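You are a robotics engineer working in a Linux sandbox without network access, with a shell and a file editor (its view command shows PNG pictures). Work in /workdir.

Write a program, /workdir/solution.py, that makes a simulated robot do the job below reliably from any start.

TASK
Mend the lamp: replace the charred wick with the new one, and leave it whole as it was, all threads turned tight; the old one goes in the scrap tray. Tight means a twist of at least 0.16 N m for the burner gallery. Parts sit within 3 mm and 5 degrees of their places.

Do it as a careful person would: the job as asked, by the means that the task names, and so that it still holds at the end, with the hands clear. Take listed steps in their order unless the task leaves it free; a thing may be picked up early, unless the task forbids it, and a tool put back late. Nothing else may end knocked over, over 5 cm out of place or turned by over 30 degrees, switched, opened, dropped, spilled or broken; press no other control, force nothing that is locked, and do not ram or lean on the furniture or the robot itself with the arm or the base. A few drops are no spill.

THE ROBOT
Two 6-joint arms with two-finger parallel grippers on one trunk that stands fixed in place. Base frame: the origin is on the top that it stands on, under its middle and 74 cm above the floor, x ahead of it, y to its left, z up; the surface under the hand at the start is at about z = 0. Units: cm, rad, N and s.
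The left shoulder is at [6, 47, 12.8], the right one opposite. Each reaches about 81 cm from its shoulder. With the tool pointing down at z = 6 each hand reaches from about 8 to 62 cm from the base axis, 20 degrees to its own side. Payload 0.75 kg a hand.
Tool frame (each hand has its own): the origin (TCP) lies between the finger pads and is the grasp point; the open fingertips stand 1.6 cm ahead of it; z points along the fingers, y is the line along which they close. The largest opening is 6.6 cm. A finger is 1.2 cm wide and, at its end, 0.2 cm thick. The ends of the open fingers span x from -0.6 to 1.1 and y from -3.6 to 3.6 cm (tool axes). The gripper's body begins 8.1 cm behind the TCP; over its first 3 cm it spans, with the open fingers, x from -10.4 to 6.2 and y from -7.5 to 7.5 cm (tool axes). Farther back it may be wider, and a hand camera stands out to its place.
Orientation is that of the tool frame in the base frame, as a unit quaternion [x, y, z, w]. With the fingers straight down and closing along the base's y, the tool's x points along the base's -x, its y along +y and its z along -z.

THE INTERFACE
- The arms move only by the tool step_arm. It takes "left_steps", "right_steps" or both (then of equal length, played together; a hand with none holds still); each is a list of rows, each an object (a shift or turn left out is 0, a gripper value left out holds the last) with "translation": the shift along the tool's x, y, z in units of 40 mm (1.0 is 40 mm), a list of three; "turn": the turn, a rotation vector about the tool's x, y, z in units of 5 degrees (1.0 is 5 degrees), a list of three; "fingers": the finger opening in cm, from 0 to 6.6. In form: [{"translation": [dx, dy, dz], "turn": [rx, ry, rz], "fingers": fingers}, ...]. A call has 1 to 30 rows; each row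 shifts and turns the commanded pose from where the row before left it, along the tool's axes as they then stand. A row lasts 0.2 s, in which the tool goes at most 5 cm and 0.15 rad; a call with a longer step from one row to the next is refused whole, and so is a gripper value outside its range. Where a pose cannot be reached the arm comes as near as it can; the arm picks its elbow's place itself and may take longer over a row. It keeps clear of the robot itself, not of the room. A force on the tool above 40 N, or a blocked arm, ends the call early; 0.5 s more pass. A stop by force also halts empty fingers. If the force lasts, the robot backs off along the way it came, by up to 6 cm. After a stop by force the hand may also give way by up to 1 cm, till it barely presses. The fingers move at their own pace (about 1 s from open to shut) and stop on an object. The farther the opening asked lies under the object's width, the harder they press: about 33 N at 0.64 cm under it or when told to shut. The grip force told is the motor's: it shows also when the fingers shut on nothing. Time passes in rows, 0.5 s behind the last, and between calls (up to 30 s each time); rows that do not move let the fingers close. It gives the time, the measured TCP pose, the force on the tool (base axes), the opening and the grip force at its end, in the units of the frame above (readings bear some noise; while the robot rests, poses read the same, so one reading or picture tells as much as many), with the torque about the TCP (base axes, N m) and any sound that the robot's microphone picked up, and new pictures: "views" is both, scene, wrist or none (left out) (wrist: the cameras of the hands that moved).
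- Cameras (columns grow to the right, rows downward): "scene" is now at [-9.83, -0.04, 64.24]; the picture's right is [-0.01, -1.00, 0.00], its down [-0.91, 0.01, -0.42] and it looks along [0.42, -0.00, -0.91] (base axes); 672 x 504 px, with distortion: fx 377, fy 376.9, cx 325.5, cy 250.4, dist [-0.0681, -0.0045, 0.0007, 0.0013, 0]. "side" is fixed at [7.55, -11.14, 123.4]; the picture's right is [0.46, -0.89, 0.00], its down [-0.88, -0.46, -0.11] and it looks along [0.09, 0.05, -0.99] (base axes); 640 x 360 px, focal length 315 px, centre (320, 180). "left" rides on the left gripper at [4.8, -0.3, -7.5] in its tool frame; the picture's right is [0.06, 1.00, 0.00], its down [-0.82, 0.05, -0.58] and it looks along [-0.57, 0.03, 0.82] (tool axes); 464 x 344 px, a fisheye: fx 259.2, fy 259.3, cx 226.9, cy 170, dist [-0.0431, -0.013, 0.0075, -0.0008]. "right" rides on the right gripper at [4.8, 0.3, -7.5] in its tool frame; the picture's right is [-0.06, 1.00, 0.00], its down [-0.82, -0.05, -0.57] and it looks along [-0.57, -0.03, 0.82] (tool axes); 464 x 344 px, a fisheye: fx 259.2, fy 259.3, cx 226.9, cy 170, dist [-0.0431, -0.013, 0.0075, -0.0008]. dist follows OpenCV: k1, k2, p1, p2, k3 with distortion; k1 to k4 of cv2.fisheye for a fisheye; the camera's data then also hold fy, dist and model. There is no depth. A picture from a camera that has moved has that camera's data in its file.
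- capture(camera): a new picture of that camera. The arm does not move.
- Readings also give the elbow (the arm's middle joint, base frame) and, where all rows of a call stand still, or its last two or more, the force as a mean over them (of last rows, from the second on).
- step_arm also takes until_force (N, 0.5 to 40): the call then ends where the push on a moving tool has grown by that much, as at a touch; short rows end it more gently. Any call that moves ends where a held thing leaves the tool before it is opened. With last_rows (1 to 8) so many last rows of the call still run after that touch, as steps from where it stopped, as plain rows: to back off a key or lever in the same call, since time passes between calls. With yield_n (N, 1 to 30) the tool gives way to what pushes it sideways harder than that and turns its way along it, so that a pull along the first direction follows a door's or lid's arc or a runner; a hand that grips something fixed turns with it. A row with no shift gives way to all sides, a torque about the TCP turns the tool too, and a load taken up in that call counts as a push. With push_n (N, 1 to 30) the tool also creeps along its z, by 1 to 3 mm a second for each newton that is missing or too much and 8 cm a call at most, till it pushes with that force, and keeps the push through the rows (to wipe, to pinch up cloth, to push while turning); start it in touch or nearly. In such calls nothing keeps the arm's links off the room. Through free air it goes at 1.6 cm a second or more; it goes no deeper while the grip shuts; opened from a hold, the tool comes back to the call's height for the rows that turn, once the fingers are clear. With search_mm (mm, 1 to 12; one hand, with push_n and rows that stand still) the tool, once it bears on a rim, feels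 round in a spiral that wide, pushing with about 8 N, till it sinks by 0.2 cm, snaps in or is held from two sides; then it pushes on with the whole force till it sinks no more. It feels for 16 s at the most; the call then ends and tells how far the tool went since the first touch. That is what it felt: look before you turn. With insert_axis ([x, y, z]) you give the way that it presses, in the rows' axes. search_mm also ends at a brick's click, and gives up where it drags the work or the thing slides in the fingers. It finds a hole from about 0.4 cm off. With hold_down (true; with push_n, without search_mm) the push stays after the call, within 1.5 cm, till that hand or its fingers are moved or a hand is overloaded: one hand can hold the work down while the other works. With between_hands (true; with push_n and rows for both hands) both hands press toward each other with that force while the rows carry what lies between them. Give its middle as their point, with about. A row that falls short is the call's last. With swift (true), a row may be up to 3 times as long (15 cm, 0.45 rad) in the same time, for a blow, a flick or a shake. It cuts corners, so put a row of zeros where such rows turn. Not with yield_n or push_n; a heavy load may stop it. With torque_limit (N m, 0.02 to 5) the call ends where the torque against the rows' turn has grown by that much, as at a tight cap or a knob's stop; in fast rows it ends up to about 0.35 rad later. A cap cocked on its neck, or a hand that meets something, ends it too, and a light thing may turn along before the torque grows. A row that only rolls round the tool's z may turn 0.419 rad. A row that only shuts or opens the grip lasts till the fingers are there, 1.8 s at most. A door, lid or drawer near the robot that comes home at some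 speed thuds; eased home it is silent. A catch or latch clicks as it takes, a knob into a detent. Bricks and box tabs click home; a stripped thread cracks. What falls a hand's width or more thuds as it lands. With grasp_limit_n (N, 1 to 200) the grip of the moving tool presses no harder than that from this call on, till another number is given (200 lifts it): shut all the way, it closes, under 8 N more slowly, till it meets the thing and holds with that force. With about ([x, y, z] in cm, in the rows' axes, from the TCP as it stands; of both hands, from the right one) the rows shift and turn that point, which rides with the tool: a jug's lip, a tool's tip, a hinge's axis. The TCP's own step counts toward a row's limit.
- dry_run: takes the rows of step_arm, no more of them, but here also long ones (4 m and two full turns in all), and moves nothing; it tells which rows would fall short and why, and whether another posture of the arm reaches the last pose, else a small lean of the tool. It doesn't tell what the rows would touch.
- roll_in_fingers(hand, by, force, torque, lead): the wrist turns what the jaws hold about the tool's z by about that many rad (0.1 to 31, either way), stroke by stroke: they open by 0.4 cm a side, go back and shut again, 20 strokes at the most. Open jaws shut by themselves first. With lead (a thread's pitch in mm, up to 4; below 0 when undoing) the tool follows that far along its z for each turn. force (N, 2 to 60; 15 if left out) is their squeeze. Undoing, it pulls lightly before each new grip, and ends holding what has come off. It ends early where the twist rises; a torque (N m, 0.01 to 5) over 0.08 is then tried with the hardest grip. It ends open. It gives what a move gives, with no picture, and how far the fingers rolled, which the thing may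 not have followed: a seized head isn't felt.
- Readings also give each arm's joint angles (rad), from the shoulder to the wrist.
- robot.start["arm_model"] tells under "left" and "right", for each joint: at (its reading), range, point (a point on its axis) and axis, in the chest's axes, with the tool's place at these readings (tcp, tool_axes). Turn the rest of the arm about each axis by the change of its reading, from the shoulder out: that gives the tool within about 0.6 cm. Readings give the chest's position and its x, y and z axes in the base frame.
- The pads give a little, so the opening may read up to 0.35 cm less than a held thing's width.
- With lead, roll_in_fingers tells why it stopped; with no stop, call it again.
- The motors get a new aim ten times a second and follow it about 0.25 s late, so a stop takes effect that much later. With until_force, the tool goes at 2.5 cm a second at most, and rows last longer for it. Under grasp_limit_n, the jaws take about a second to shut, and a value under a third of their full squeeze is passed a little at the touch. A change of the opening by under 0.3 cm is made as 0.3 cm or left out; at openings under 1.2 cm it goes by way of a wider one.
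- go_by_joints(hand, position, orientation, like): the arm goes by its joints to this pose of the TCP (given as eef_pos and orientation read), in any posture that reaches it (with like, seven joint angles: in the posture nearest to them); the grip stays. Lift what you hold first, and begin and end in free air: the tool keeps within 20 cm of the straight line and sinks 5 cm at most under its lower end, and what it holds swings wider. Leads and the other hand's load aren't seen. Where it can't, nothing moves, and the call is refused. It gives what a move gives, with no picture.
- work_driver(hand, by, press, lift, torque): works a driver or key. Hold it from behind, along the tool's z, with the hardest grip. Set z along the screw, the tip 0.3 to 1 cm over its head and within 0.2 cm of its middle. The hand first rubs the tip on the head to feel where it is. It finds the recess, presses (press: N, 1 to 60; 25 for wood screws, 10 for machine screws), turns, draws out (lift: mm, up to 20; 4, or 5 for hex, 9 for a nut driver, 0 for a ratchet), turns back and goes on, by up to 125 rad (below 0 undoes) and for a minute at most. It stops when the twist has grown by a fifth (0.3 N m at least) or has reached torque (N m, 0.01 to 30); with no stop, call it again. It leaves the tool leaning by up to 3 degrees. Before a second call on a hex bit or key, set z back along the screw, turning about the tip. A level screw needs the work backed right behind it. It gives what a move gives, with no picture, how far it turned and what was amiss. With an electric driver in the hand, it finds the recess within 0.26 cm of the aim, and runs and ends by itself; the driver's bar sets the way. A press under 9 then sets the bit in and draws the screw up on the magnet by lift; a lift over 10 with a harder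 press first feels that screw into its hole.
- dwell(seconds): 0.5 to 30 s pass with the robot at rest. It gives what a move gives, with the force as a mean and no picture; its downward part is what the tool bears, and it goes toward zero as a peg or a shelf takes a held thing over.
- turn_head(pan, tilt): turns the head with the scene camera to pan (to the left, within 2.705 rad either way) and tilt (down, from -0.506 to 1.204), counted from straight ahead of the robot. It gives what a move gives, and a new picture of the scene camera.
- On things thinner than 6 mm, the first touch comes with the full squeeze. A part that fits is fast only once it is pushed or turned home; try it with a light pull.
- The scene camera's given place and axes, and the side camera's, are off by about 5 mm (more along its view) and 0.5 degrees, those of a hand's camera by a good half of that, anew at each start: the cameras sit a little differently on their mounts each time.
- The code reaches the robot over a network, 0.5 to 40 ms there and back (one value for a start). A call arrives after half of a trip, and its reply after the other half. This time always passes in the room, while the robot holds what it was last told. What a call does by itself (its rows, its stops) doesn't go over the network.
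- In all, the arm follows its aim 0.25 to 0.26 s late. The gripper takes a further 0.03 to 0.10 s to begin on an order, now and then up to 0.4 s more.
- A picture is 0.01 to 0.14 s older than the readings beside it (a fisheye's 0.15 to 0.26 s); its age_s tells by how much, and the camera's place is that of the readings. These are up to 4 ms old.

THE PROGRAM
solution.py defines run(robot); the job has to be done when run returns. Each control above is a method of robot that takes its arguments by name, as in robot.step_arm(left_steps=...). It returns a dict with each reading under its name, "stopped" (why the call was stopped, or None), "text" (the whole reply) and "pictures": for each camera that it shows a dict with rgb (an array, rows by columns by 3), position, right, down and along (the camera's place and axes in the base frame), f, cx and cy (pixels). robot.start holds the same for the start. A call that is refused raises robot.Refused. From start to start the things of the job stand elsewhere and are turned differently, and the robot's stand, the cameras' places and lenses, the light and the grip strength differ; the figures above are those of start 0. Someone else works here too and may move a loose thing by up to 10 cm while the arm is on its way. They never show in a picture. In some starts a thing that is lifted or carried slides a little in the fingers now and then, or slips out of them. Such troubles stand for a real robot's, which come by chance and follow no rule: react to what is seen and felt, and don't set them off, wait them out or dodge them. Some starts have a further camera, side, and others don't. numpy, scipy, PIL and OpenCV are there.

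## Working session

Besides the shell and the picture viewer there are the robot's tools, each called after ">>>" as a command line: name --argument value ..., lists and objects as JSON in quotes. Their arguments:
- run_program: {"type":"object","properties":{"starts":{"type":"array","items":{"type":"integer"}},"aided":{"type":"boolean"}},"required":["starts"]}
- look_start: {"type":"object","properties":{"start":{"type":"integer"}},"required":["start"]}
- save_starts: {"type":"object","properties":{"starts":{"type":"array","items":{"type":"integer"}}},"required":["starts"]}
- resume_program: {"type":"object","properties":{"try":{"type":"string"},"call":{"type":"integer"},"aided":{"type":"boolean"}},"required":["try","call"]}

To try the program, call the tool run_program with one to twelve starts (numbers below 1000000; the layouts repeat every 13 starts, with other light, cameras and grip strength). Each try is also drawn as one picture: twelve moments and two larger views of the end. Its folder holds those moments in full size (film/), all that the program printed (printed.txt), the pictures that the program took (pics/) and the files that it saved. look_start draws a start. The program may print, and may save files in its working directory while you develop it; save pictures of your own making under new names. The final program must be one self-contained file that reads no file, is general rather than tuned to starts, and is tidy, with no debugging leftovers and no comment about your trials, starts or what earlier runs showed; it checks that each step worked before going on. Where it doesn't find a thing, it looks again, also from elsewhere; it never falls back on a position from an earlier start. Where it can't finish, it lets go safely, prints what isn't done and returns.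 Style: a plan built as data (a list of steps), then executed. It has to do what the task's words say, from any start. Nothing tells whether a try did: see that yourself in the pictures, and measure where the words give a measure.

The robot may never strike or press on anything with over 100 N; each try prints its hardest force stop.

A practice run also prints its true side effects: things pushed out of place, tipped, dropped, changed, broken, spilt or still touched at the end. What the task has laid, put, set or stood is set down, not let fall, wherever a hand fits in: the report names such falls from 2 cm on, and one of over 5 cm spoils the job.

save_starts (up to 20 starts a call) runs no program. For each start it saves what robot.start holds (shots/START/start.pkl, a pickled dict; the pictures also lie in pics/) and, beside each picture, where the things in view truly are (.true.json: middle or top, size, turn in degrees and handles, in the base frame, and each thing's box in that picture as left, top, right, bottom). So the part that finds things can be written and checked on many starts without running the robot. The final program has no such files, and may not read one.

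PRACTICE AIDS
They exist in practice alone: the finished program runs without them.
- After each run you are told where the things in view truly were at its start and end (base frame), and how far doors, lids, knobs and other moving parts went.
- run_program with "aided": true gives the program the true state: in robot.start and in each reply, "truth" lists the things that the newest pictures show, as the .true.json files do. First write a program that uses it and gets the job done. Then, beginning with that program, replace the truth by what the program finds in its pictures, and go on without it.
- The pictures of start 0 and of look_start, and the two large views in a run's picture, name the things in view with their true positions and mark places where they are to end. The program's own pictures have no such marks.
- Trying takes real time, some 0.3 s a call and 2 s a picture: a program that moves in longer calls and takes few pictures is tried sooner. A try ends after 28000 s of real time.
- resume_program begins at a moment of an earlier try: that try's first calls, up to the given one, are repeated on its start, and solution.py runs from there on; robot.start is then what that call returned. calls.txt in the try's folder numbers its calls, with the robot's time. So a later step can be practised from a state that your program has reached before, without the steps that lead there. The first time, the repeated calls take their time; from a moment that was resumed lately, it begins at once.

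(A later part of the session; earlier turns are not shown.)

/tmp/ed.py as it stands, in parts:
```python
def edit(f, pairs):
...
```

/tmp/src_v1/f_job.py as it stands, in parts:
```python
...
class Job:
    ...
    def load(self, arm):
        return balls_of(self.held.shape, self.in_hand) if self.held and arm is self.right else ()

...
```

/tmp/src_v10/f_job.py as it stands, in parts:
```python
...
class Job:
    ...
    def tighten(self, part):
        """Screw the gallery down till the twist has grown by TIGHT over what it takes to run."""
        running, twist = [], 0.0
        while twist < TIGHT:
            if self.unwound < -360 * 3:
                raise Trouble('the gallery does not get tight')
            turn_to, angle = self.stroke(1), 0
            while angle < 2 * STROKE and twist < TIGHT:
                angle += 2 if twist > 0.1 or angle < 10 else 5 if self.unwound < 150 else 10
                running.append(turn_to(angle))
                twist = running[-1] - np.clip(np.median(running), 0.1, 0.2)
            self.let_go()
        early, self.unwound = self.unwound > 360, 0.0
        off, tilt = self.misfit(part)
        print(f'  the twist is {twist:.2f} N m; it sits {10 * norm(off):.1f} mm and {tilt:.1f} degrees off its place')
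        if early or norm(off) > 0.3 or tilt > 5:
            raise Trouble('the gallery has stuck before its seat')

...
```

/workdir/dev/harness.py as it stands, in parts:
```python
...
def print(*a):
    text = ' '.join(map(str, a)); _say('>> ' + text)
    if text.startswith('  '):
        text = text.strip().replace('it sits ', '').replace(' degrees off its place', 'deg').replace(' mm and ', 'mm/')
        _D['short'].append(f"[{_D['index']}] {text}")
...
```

View /workdir/view/r139.png

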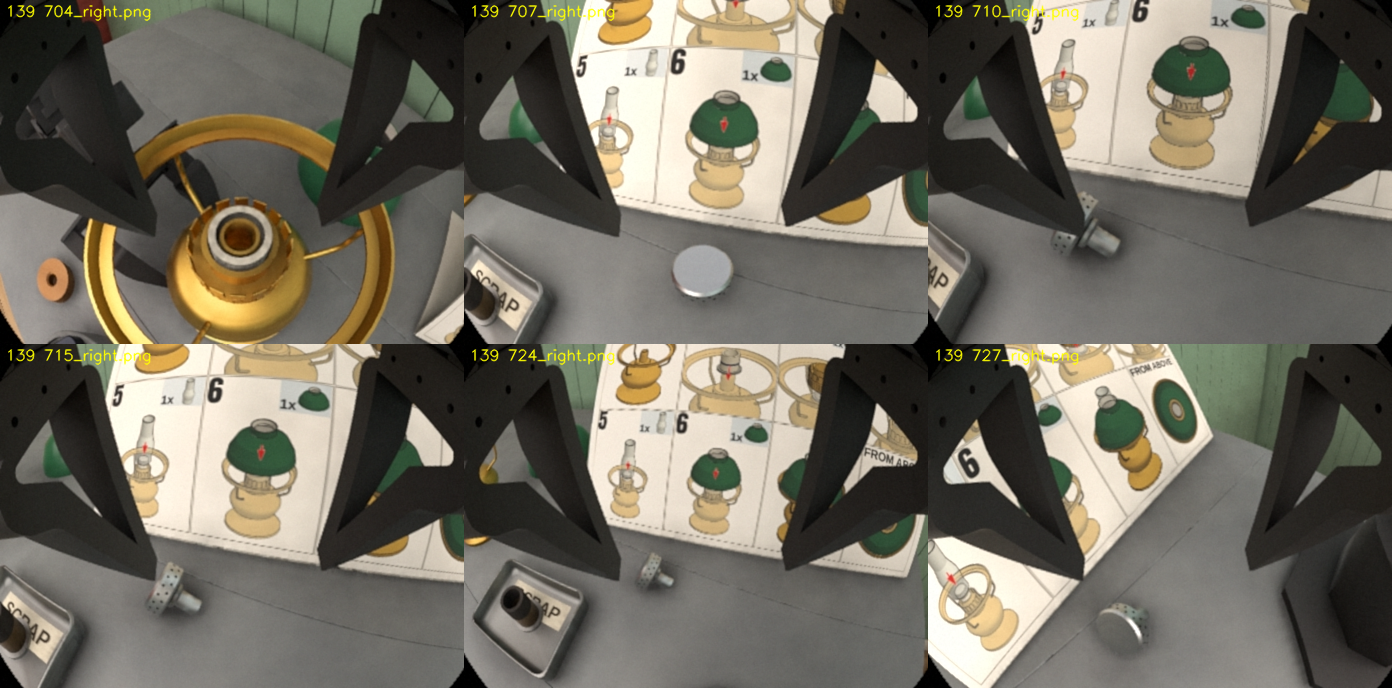

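```bash
cd /workdir && cat dev/harness.py | head -120; for f in $(grep -l "the twist is" runs/*/detail.txt 2>/dev/null | tail -40); do echo $f $(grep -o "the twist is [0-9.]*" $f | tail -1); done | sort -k5 -n | tail -8
```

```text
# ======================= dev harness (not part of the final program) =======================
import pickle, sys, types, io, traceback, builtins, time as _time
np.set_printoptions(precision=2, suppress=True, linewidth=220)
_m = types.ModuleType('prog'); sys.modules['prog'] = _m
for _k, _c in list(globals().items()):
    if isinstance(_c, type) and _c.__module__ == __name__:
        _c.__module__ = 'prog'; setattr(_m, _k, _c)
_PARTS = {p.name: p for p in (SHADE, CHIMNEY, SPREADER, GALLERY, OLD_WICK, NEW_WICK)}
_TN = {'shade': 'lamp shade', 'chimney': 'lamp chimney'}
_D = dict(pics=[], moves=[], step='', truth={}, quiet=0, text=[], index=0, short=[], wide=[])
def _say(text): _D['text'].append(text)
def print(*a):
    text = ' '.join(map(str, a)); _say('>> ' + text)
    if text.startswith('  '):
        text = text.strip().replace('it sits ', '').replace(' degrees off its place', 'deg').replace(' mm and ', 'mm/')
        _D['short'].append(f"[{_D['index']}] {text}")
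class _Robot:
    def __init__(self, robot, n): self._r, self.n, self.start, self.Refused = robot, n, robot.start, robot.Refused
    def __getattr__(self, k):
        if k.startswith('_'): raise AttributeError(k)
        def call(**kw):
            self.n += 1
            r = getattr(self._r, k)(**kw); _D['r'] = r
            if r.get('pictures'): _D['truth'] = {t['name']: t for t in r.get('truth') or []}
            if r.get('stopped') or r.get('heard'): _say(f"     [{self.n}] t={r.get('t')} {k} stopped={r.get('stopped')} heard={r.get('heard')}")
            if STOP_AT_DROP and 'left the tool' in str(r.get('stopped')) and not _D.get('dropped'):
                _D['dropped'] = r; raise _Dropped()
            return r
        return call
class _Dropped(BaseException): pass
STOP_AT_DROP = False
def _after_drop(job):
    r = _D['dropped']; job.right.read(r); job.left.read(r); part = job.held; _D['step'] = 'drop'
    b = io.BytesIO(); _P(b).dump(job); pickle.dump((job.robot.n, _D['index'], b.getvalue()), open('state_drop.pkl', 'wb'))
    where = job.pose_of(part).foot if part else job.right.pose()[0]
    print(f"  DROP {part and part.name} at call {job.robot.n} foot {where} lamp {job.lamp.foot}")
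    job.right.look(); job.held = None; job.right.jaws(OPEN)
    job.leave_lamp(); job.view_from_above(flat(where), 24)
    t = part and _D['truth'].get(_TN.get(part.name, part.name)); print('  lies', t and (t['centre'], t['tilt']))
    if t: job.view_from_above(flat(t['centre']), t['centre'][2] + 16)
    job.stand_clear(job.right); list(job.overviews())
def _name(shape):
    return 'lamp' if shape in (BASE, WHOLE_LAMP) else 'holder' if shape is HOLDER else next((p.name for p in _PARTS.values() if shape in (p.shape, p.fallen)), '?')
def _report(kind, picture, shape, pose, s):
    n = _name(shape); t = _D['truth'].get('lamp base' if n == 'lamp' else _TN.get(n, n)); h = 7 if n == 'lamp' else shape.height/2
    tr = f" | err {s.at(h)-t['centre']} true tilt {t['tilt']}" if t and 'centre' in t else ''
    _say(f"     {kind} #{len(_D['pics'])-1} {n}: at {s.at(h)} moved {s.at(h)-pose.at(h)} tilt {np.degrees(s.axis[:2])} n={s.count} share={s.share:.2f}{tr}")
    if _D['pics'] and picture.rgb is _D['pics'][-1]['pic'].rgb: _D['pics'][-1]['fits'].append((n, shape is WHOLE_LAMP, s, picture.place, picture.frame))
_sight, _fit = sight, fit_shape
def sight(picture, shape, guesses, *a, **k):
    _D['quiet'] += 1; s = _sight(picture, shape, guesses, *a, **k); _D['quiet'] -= 1
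    _report(f'sight{a[0]}', picture, shape, guesses[0], s); return s
def fit_shape(picture, shape, pose, *a, **k):
    s = _fit(picture, shape, pose, *a, **k)
    if not _D['quiet']: _report('fit', picture, shape, pose, s)
    return s
_pattern = find_pattern
def find_pattern(*a):
    r = _pattern(*a); t = _D['truth'].get('scrap tray') if a[1] is TRAY_PATTERN else None
    _say(f"     pattern {'tray' if a[1] is TRAY_PATTERN else 'leaflet'} {float(r[0]):.2f} {r[1]} {r[2]}" + (f" | err {(r[1]-t['centre'])[:2]} yaw {t.get('yaw')}" if t else '')); return r
def _wrap(cls, name, after):
    f = getattr(cls, name)
    def g(self, *a, **k):
        r = f(self, *a, **k); after(self, r, *a, **k); return r
    setattr(cls, name, g)
def _keep(pic, side, tool=None, mount=None):
    job = _D['job']
    _D['pics'].append(dict(pic=copy.copy(pic), side=side, step=_D['step'], truth=_D['truth'], fits=[], tool=tool, mount=mount, call=job.robot.n,
                           held=job.held and job.held.name, mounted=[p.name for p in job.mounted]))
_wrap(Arm, 'look', lambda s, pic: _keep(pic, s.side, s.pose(), s.mount))
_overviews = Job.overviews
def _overviews_logged(self):
    for pic in _overviews(self):
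        _keep(pic, 'wide'); yield pic
Job.overviews = _overviews_logged
_wrap(Arm, 'move', lambda s, r, place, *a, **k: VERBOSE and _say(f"     [{s.robot.n}] {s.side} move {place} err {(s.pose()[0]-place)*10} mm F {s.force}"))
_wrap(Arm, 'jaws', lambda s, r, *a: _say(f"     [{s.robot.n}] {s.side} jaws {a} -> {s.opening} F {s.force}"))
_wrap(Arm, 'feel_down', lambda s, r, goal, frame, *a: _say(f"     [{s.robot.n}] {s.side} feel {a} past {r:.2f} off {(s.pose()[0]-goal+r*UP)*10} mm F {s.force} w {s.opening}"))
_wrap(Arm, 'press', lambda s, r, place, frame, force: _say(f"     [{s.robot.n}] {s.side} press {force[2]:.1f} at {s.pose()[0]} off {(s.pose()[0]-place)*10} mm turn {np.degrees(turn_of(s.pose()[1] @ frame.T))} F {s.force} w {s.opening}"))
_wrap(Arm, 'calibrate', lambda s, r, *a: _say(f"     calib {np.degrees(s.errors)} {r}"))
_wrap(Arm, 'find_mount', lambda s, r, *a: _say(f"     mount {s.mount[0]}"))
_wrap(Job, 'way_to', lambda s, r, part, pose, *a: a or _say(f"     way {part.name} at {pose.foot} axis {pose.axis} grade {r[0]} z {None if r[1] is None else r[1][:, 2]}"))
def _logged(name):
    f = globals()[name]
    def g(pictures, shape, *a):
        _D['quiet'] += 1; score, pose = f(pictures, shape, *a); _D['quiet'] -= 1
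        n = _name(shape); t = next((p['truth'][_TN.get(n, n)] for p in _D['pics'][:-4:-1] if _TN.get(n, n) in p['truth']), None); c = pose.at(shape.height / 2)
        _say(f"     {name} #{len(_D['pics'])-1} {n}: score {score:.2f} at {c} axis {pose.axis} tilt {pose.tilt():.0f}" + (f" | err {c-t['centre']} true tilt {t['tilt']}" if t else ''))
        for p in _D['pics'][-3:]: p['fits'].append((n, False, pose, p['pic'].place, p['pic'].frame))
        return score, pose
    globals()[name] = g
_logged('sight_in_all'); _logged('sight_glass')
_wrap(Arm, 'swing', lambda s, r, order: _say(f"     [{s.robot.n}] {s.side} swing to {np.degrees(order).round()} err {np.degrees(s.q-order)}"))
_wrap(Job, 'free_spot', lambda s, r: _say(f"     spot {r}"))
_wrap(Job, 'travel', lambda s, r, arm, place, frame: _say(f"     [{s.robot.n}] {arm.side} travel {place} z {frame[:, 2]} q {np.degrees(arm.q).round()} err {arm.pose()[0]-place}"))
_follow = Arm.follow
def _follow_logged(self, path, learn=True):
    q0, fr = self.q, self.friction.copy(); _follow(self, path, learn)
    _D['moves'].append(dict(side=self.side, step=_D['step'], q0=q0, aim=path[-1], n=len(path), q=self.q, order=self.order, fr=fr, F=self.force, T=self.torque, learn=learn, call=self.robot.n, held=bool(_D['job'].held), t=_D['r']['t'], w=self.opening))
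Arm.follow = _follow_logged
class _P(pickle.Pickler):
    def persistent_id(self, o): return o.name if isinstance(o, Part) else 'robot' if isinstance(o, _Robot) else None
def run(robot):
    first = 0
    if RESUME:
        n, first, blob = pickle.load(open(RESUME, 'rb')); robot = _Robot(robot, n)
        u = pickle.Unpickler(io.BytesIO(blob)); u.persistent_load = lambda k: robot if k == 'robot' else _PARTS[k]; job = u.load()
        job.__dict__.setdefault('cameras', ['scene']); job.__dict__.setdefault('pans', (-0.7, 0.4, -0.2)); job.__dict__.setdefault('grade', 0); job.__dict__.setdefault('gripped', job.right.opening)
    else:
        robot = _Robot(robot, 0); _D['truth'] = {t['name']: t for t in robot.start.get('truth') or []}; job = Job(robot)
    _D['job'] = job; end = 'ALL DONE'
    try:
        if 'extra' in globals(): return extra(job)
        for index, step in list(enumerate(PLAN))[first:LAST]:
            _D['step'], _D['index'] = step[0], index; b = io.BytesIO(); _P(b).dump(job); pickle.dump((robot.n, index, b.getvalue()), open(f'state_{index}.pkl', 'wb'))
            _say(f"== {index} at call {robot.n} t={_D.get('r', {}).get('t')} cpu={_time.process_time():.0f}")
            if not carry_out(job, *step):
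                end = f'NOT DONE from {index}'; _D['index'] = 'G'
runs/053_start64/detail.txt the twist is 0.35
runs/050_start42/detail.txt the twist is 0.39
runs/044_start29/detail.txt the twist is 0.41
runs/053_start69/detail.txt the twist is 0.45
runs/053_start63/detail.txt the twist is 0.50
runs/053_start61/detail.txt the twist is 0.51
runs/044_start21/detail.txt the twist is 0.52
runs/047_start27/detail.txt the twist is 0.62
```

```bash
cd /workdir && sed -n 120,140p dev/harness.py; cat > dev/t40.py <<'E'
from lib import *
import types
class U(pickle.Unpickler):
    def find_class(s,m,n):
        if m=='prog': return type(n,(),{})
        return super().find_class(m,n)
for d in sorted(glob.glob('/workdir/runs/0[45][0-9]_start*')):
    fs=[f for f in glob.glob(d+'/*.pkl') if 'state' not in f]
    if not fs: continue
    try: D=U(open(fs[0],'rb')).load()
    except Exception as e: print(d,e); continue
    M=D['moves'] if isinstance(D,dict) else D[1]
    m=[x for x in M if x['step'].startswith('screw') and x['side']=='right' and not x['learn'] and x['w']<6]
    if len(m)<20: continue
    m=m[-13:-1]
    print(d[-11:],' '.join(f"{np.degrees(b['aim'][5]-a['aim'][5]):+.0f}/{np.degrees(b['q'][5]-a['q'][5]):+.1f}:{b['T'][2]:.2f}" for a,b in zip(m,m[1:])))
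E
cd dev && timeout 500 python t40.py | cut -c1-200 | tail -40
```

```text
                end = f'NOT DONE from {index}'; _D['index'] = 'G'
                for last_step in GIVING_UP: carry_out(job, *last_step)
                break
    except _Dropped:
        end = 'DROPPED'
        try: _after_drop(job)
        except Exception: end += traceback.format_exc()
    except Exception:
        end = traceback.format_exc(); _say(end)
    finally:
        builtins.print(' | '.join(_D['short'])); builtins.print(end, robot.n, 'calls', _D.get('r', {}).get('t'), 's, cpu', round(_time.process_time()))
        open('detail.txt', 'w').write('\n'.join(_D['text']) + '\n')
        for p in _D['pics']: p['pic'].hidden = np.packbits(p['pic'].hidden)
        pickle.dump((_D['pics'], _D['moves']), open('log.pkl', 'wb'))
041_start11 +10/+9.8:0.14 +10/+9.6:0.24 +2/+2.4:0.11 +10/+10.1:0.14 +10/+9.5:0.32 +2/+1.6:0.37 +2/+2.2:0.28 +2/+1.9:0.36 +2/+2.1:0.33 +2/+2.0:0.40 +2/+1.3:0.48
/041_start6 +10/+10.0:0.13 +10/+10.1:0.17 +10/+9.9:0.18 +10/+9.6:0.27 +2/+2.0:0.29 +2/+2.1:0.28 +2/+1.7:0.30 +2/+2.1:0.33 +2/+1.8:0.35 +2/+2.2:0.40 +2/+1.7:0.46
044_start20 +10/+9.5:0.15 +10/+10.1:0.16 +10/+10.3:0.15 +10/+9.8:0.22 +10/+9.4:0.29 +2/+2.8:0.32 +2/+1.3:0.38 +2/+1.8:0.41 +2/+1.9:0.45 +2/+2.0:0.43 +2/+2.0:0.48
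044_start21 +10/+9.9:0.10 +10/+9.7:0.28 +2/+2.0:0.29 +2/+2.3:0.34 +2/+1.8:0.37 +2/+1.9:0.40 +2/+1.7:0.40 +2/+2.2:0.40 +2/+1.7:0.41 +2/+2.4:0.42 +2/+1.2:0.66
044_start22 +10/+10.1:0.16 +10/+9.9:0.14 +10/+10.1:0.16 +10/+9.9:0.23 +10/+9.9:0.36 +2/+1.9:0.35 +2/+1.8:0.39 +2/+1.9:0.39 +2/+2.2:0.44 +2/+1.9:0.43 +2/+2.0:0.50
044_start23 +10/+9.9:0.11 +10/+9.8:0.16 +10/+10.1:0.14 +10/+10.4:0.13 +10/+10.0:0.18 +10/+9.8:0.13 +10/+9.8:0.19 +10/+9.7:0.40 +2/+1.7:0.35 +2/+2.3:0.42 +2/+1.8:0.45
044_start24 +10/+10.0:0.09 +10/+10.3:0.15 +10/+9.8:0.20 +10/+9.5:0.15 +10/+9.7:0.30 +2/+2.2:0.28 +2/+2.0:0.28 +2/+2.0:0.35 +2/+2.2:0.38 +2/+2.2:0.38 +2/+1.5:0.49
044_start25 +10/+10.1:0.14 +10/+10.0:0.18 +10/+10.1:0.17 +10/+9.8:0.18 +10/+9.8:0.31 +2/+2.1:0.30 +2/+1.8:0.32 +2/+2.1:0.32 +2/+2.1:0.41 +2/+1.6:0.39 +2/+2.0:0.46
044_start26 +10/+10.3:0.11 +10/+9.7:0.11 +10/+10.2:0.21 +10/+10.0:0.17 +10/+9.7:0.26 +2/+2.3:0.30 +2/+1.9:0.37 +2/+1.8:0.32 +2/+2.0:0.32 +2/+2.0:0.38 +2/+1.9:0.49
044_start28 +10/+9.7:0.13 +10/+10.3:0.24 +2/+1.7:0.25 +2/+2.1:0.29 +2/+1.9:0.31 +2/+2.1:0.32 +2/+1.7:0.34 +2/+2.3:0.40 +2/+1.9:0.38 +2/+1.8:0.43 +2/+2.2:0.44
044_start29 +10/+10.2:0.11 +10/+9.8:0.14 +10/+10.3:0.23 +10/+9.3:0.40 +2/+2.0:0.39 +2/+1.9:0.42 +2/+2.2:0.37 +2/+1.7:0.37 +2/+2.3:0.40 +2/+1.6:0.45 +2/+1.6:0.57
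044_start30 +10/+10.1:0.16 +10/+10.0:0.13 +10/+10.0:0.17 +10/+9.9:0.16 +10/+10.2:0.17 +10/+9.4:0.21 +10/+10.0:0.38 +2/+2.0:0.38 +2/+1.8:0.41 +2/+2.3:0.42 +2/+1.9:0.48
044_start31 +10/+10.1:0.12 +10/+9.5:0.13 +10/+10.2:0.11 +10/+10.1:0.12 +10/+9.8:0.17 +10/+9.9:0.33 +2/+1.9:0.33 +2/+2.1:0.32 +2/+1.7:0.41 +2/+2.2:0.36 +2/+1.9:0.43
047_start27 +10/+9.9:0.18 +10/+9.6:0.21 +10/+9.5:0.36 +2/+2.2:0.35 +2/+2.1:0.37 +2/+2.2:0.40 +2/+1.4:0.46 +2/+2.3:0.47 +2/+1.8:0.44 +2/+2.4:0.44 +2/+1.2:0.80
050_start42 +10/+9.9:0.25 +10/+9.7:0.36 +2/+1.8:0.34 +2/+2.1:0.35 +2/+2.0:0.38 +2/+1.7:0.40 +2/+2.2:0.39 +2/+1.7:0.43 +2/+2.1:0.42 +2/+2.3:0.43 +2/+1.8:0.55
050_start46 +10/+9.6:0.15 +10/+10.2:0.20 +10/+10.4:0.16 +10/+9.9:0.22 +10/+9.6:0.29 +2/+1.6:0.34 +2/+2.3:0.33 +2/+1.8:0.38 +2/+2.1:0.40 +2/+2.2:0.43 +2/+1.6:0.46
053_start58 +10/+10.1:0.18 +10/+9.6:0.17 +10/+10.2:0.17 +10/+9.9:0.16 +10/+10.2:0.14 +10/+9.8:0.20 +10/+9.5:0.15 +10/+10.7:0.02 +10/+9.8:0.20 +10/+9.4:0.34 +2/+1.5:0.45
053_start61 +10/+10.0:0.31 +2/+1.6:0.37 +2/+2.1:0.32 +2/+2.1:0.34 +2/+2.0:0.39 +2/+2.1:0.41 +2/+1.8:0.44 +2/+1.8:0.43 +2/+2.2:0.46 +2/+1.8:0.47 +2/+1.5:0.68
053_start62 +10/+9.9:0.14 +10/+10.4:0.14 +10/+9.7:0.26 +2/+2.0:0.33 +2/+1.8:0.27 +2/+1.9:0.30 +2/+2.1:0.30 +2/+2.0:0.37 +2/+2.0:0.42 +2/+1.8:0.39 +2/+2.0:0.45
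053_start63 +10/+10.2:0.10 +10/+9.3:0.24 +10/+10.0:0.34 +2/+1.9:0.32 +2/+2.0:0.36 +2/+2.2:0.37 +2/+2.2:0.37 +2/+1.6:0.41 +2/+2.2:0.39 +2/+1.9:0.39 +2/+1.5:0.66
053_start64 +10/+10.0:0.19 +10/+10.0:0.24 +10/+9.4:0.35 +2/+2.3:0.31 +2/+2.1:0.37 +2/+1.7:0.43 +2/+2.3:0.40 +2/+1.4:0.45 +2/+2.1:0.45 +2/+2.2:0.39 +2/+1.7:0.51
053_start65 +2/+2.1:0.23 +2/+1.6:0.13 +10/+10.3:0.25 +2/+1.7:0.30 +2/+2.2:0.23 +2/+1.7:0.35 +2/+2.0:0.39 +2/+2.1:0.40 +2/+2.0:0.40 +2/+1.8:0.41 +2/+1.6:0.46
053_start66 +10/+10.4:0.23 +10/+10.2:0.15 +10/+10.1:0.17 +10/+9.8:0.25 +10/+9.7:0.34 +2/+1.7:0.34 +2/+2.0:0.42 +2/+2.0:0.43 +2/+1.9:0.43 +2/+2.3:0.45 +2/+1.8:0.48
053_start68 +10/+9.8:0.17 +10/+10.2:0.16 +10/+10.2:0.13 +10/+9.4:0.19 +10/+10.5:0.18 +10/+9.6:0.28 +2/+2.0:0.25 +10/+9.7:0.38 +2/+1.8:0.43 +2/+2.2:0.40 +2/+1.9:0.48
053_start69 +10/+9.9:0.17 +10/+10.3:0.19 +10/+9.7:0.28 +2/+2.0:0.28 +2/+1.8:0.26 +10/+9.8:0.44 +2/+1.9:0.44 +2/+1.8:0.47 +2/+1.9:0.46 +2/+2.3:0.46 +2/+1.8:0.62
053_start70 +10/+10.3:0.12 +10/+9.5:0.29 +2/+2.5:0.25 +2/+1.7:0.28 +2/+1.8:0.31 +2/+1.7:0.33 +2/+1.9:0.41 +2/+2.6:0.29 +2/+1.8:0.37 +2/+1.8:0.40 +2/+1.7:0.45
053_start72 +10/+10.4:0.20 +10/+9.6:0.20 +10/+10.4:0.20 +10/+9.4:0.22 +10/+10.0:0.34 +2/+2.3:0.33 +2/+1.8:0.41 +2/+1.6:0.39 +2/+2.3:0.42 +2/+1.8:0.40 +2/+1.6:0.46
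58_start105 +5/+5.1:0.16 +5/+4.9:0.14 +5/+4.5:0.21 +5/+4.9:0.27 +5/+4.8:0.31 +2/+2.2:0.33 +2/+2.1:0.36 +2/+1.6:0.39 +2/+2.0:0.42 +2/+2.0:0.40 +2/+1.7:0.49
58_start107 +5/+5.0:0.11 +5/+5.0:0.17 +5/+4.5:0.24 +5/+5.1:0.25 +5/+5.0:0.22 +5/+5.1:0.41 +2/+1.8:0.41 +2/+2.0:0.42 +2/+1.7:0.44 +2/+2.3:0.43 +2/+1.9:0.48
```

```bash
cd /workdir/dev && python - <<'E'
from ed import edit
edit('f_job.py',[("""                angle += 2 if twist > 0.1 or angle < 10 else 5 if self.unwound < 150 else 10
""","""                free_step = 5 if self.unwound < 150 else 10
                angle += 1 if twist > 0.18 else 2 if twist > 0.1 or angle < 10 else free_step
""")])
E
python mock.py q 24 3 | cut -c1-100; cd /workdir && dev/mk.sh final && diff /tmp/solution_v10.py solution.py; cp solution.py /tmp/solution_v11.py; md5sum solution.py
```

```text
START 24 lamp [ 16.65 -13.15] [0.2 0.1] wick [ 0.4 -0.2] tray [ 0.6 -0.1] holder [ 2.96 18.5 ] leafl
   ok 977 s
START 3 lamp [19.72 -1.  ] [ 0.6 -0.3] wick [ 0.7 -0.3] tray [0.7 0.2] holder [ 0.5 -0.7] leaflet [a
   ok 994 s
1793c1793,1794
<                 angle += 2 if twist > 0.1 or angle < 10 else 5 if self.unwound < 150 else 10
---
>                 free_step = 5 if self.unwound < 150 else 10
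>                 angle += 1 if twist > 0.18 else 2 if twist > 0.1 or angle < 10 else free_step
8e263189bf393655583b88657d4b3972  solution.py
```

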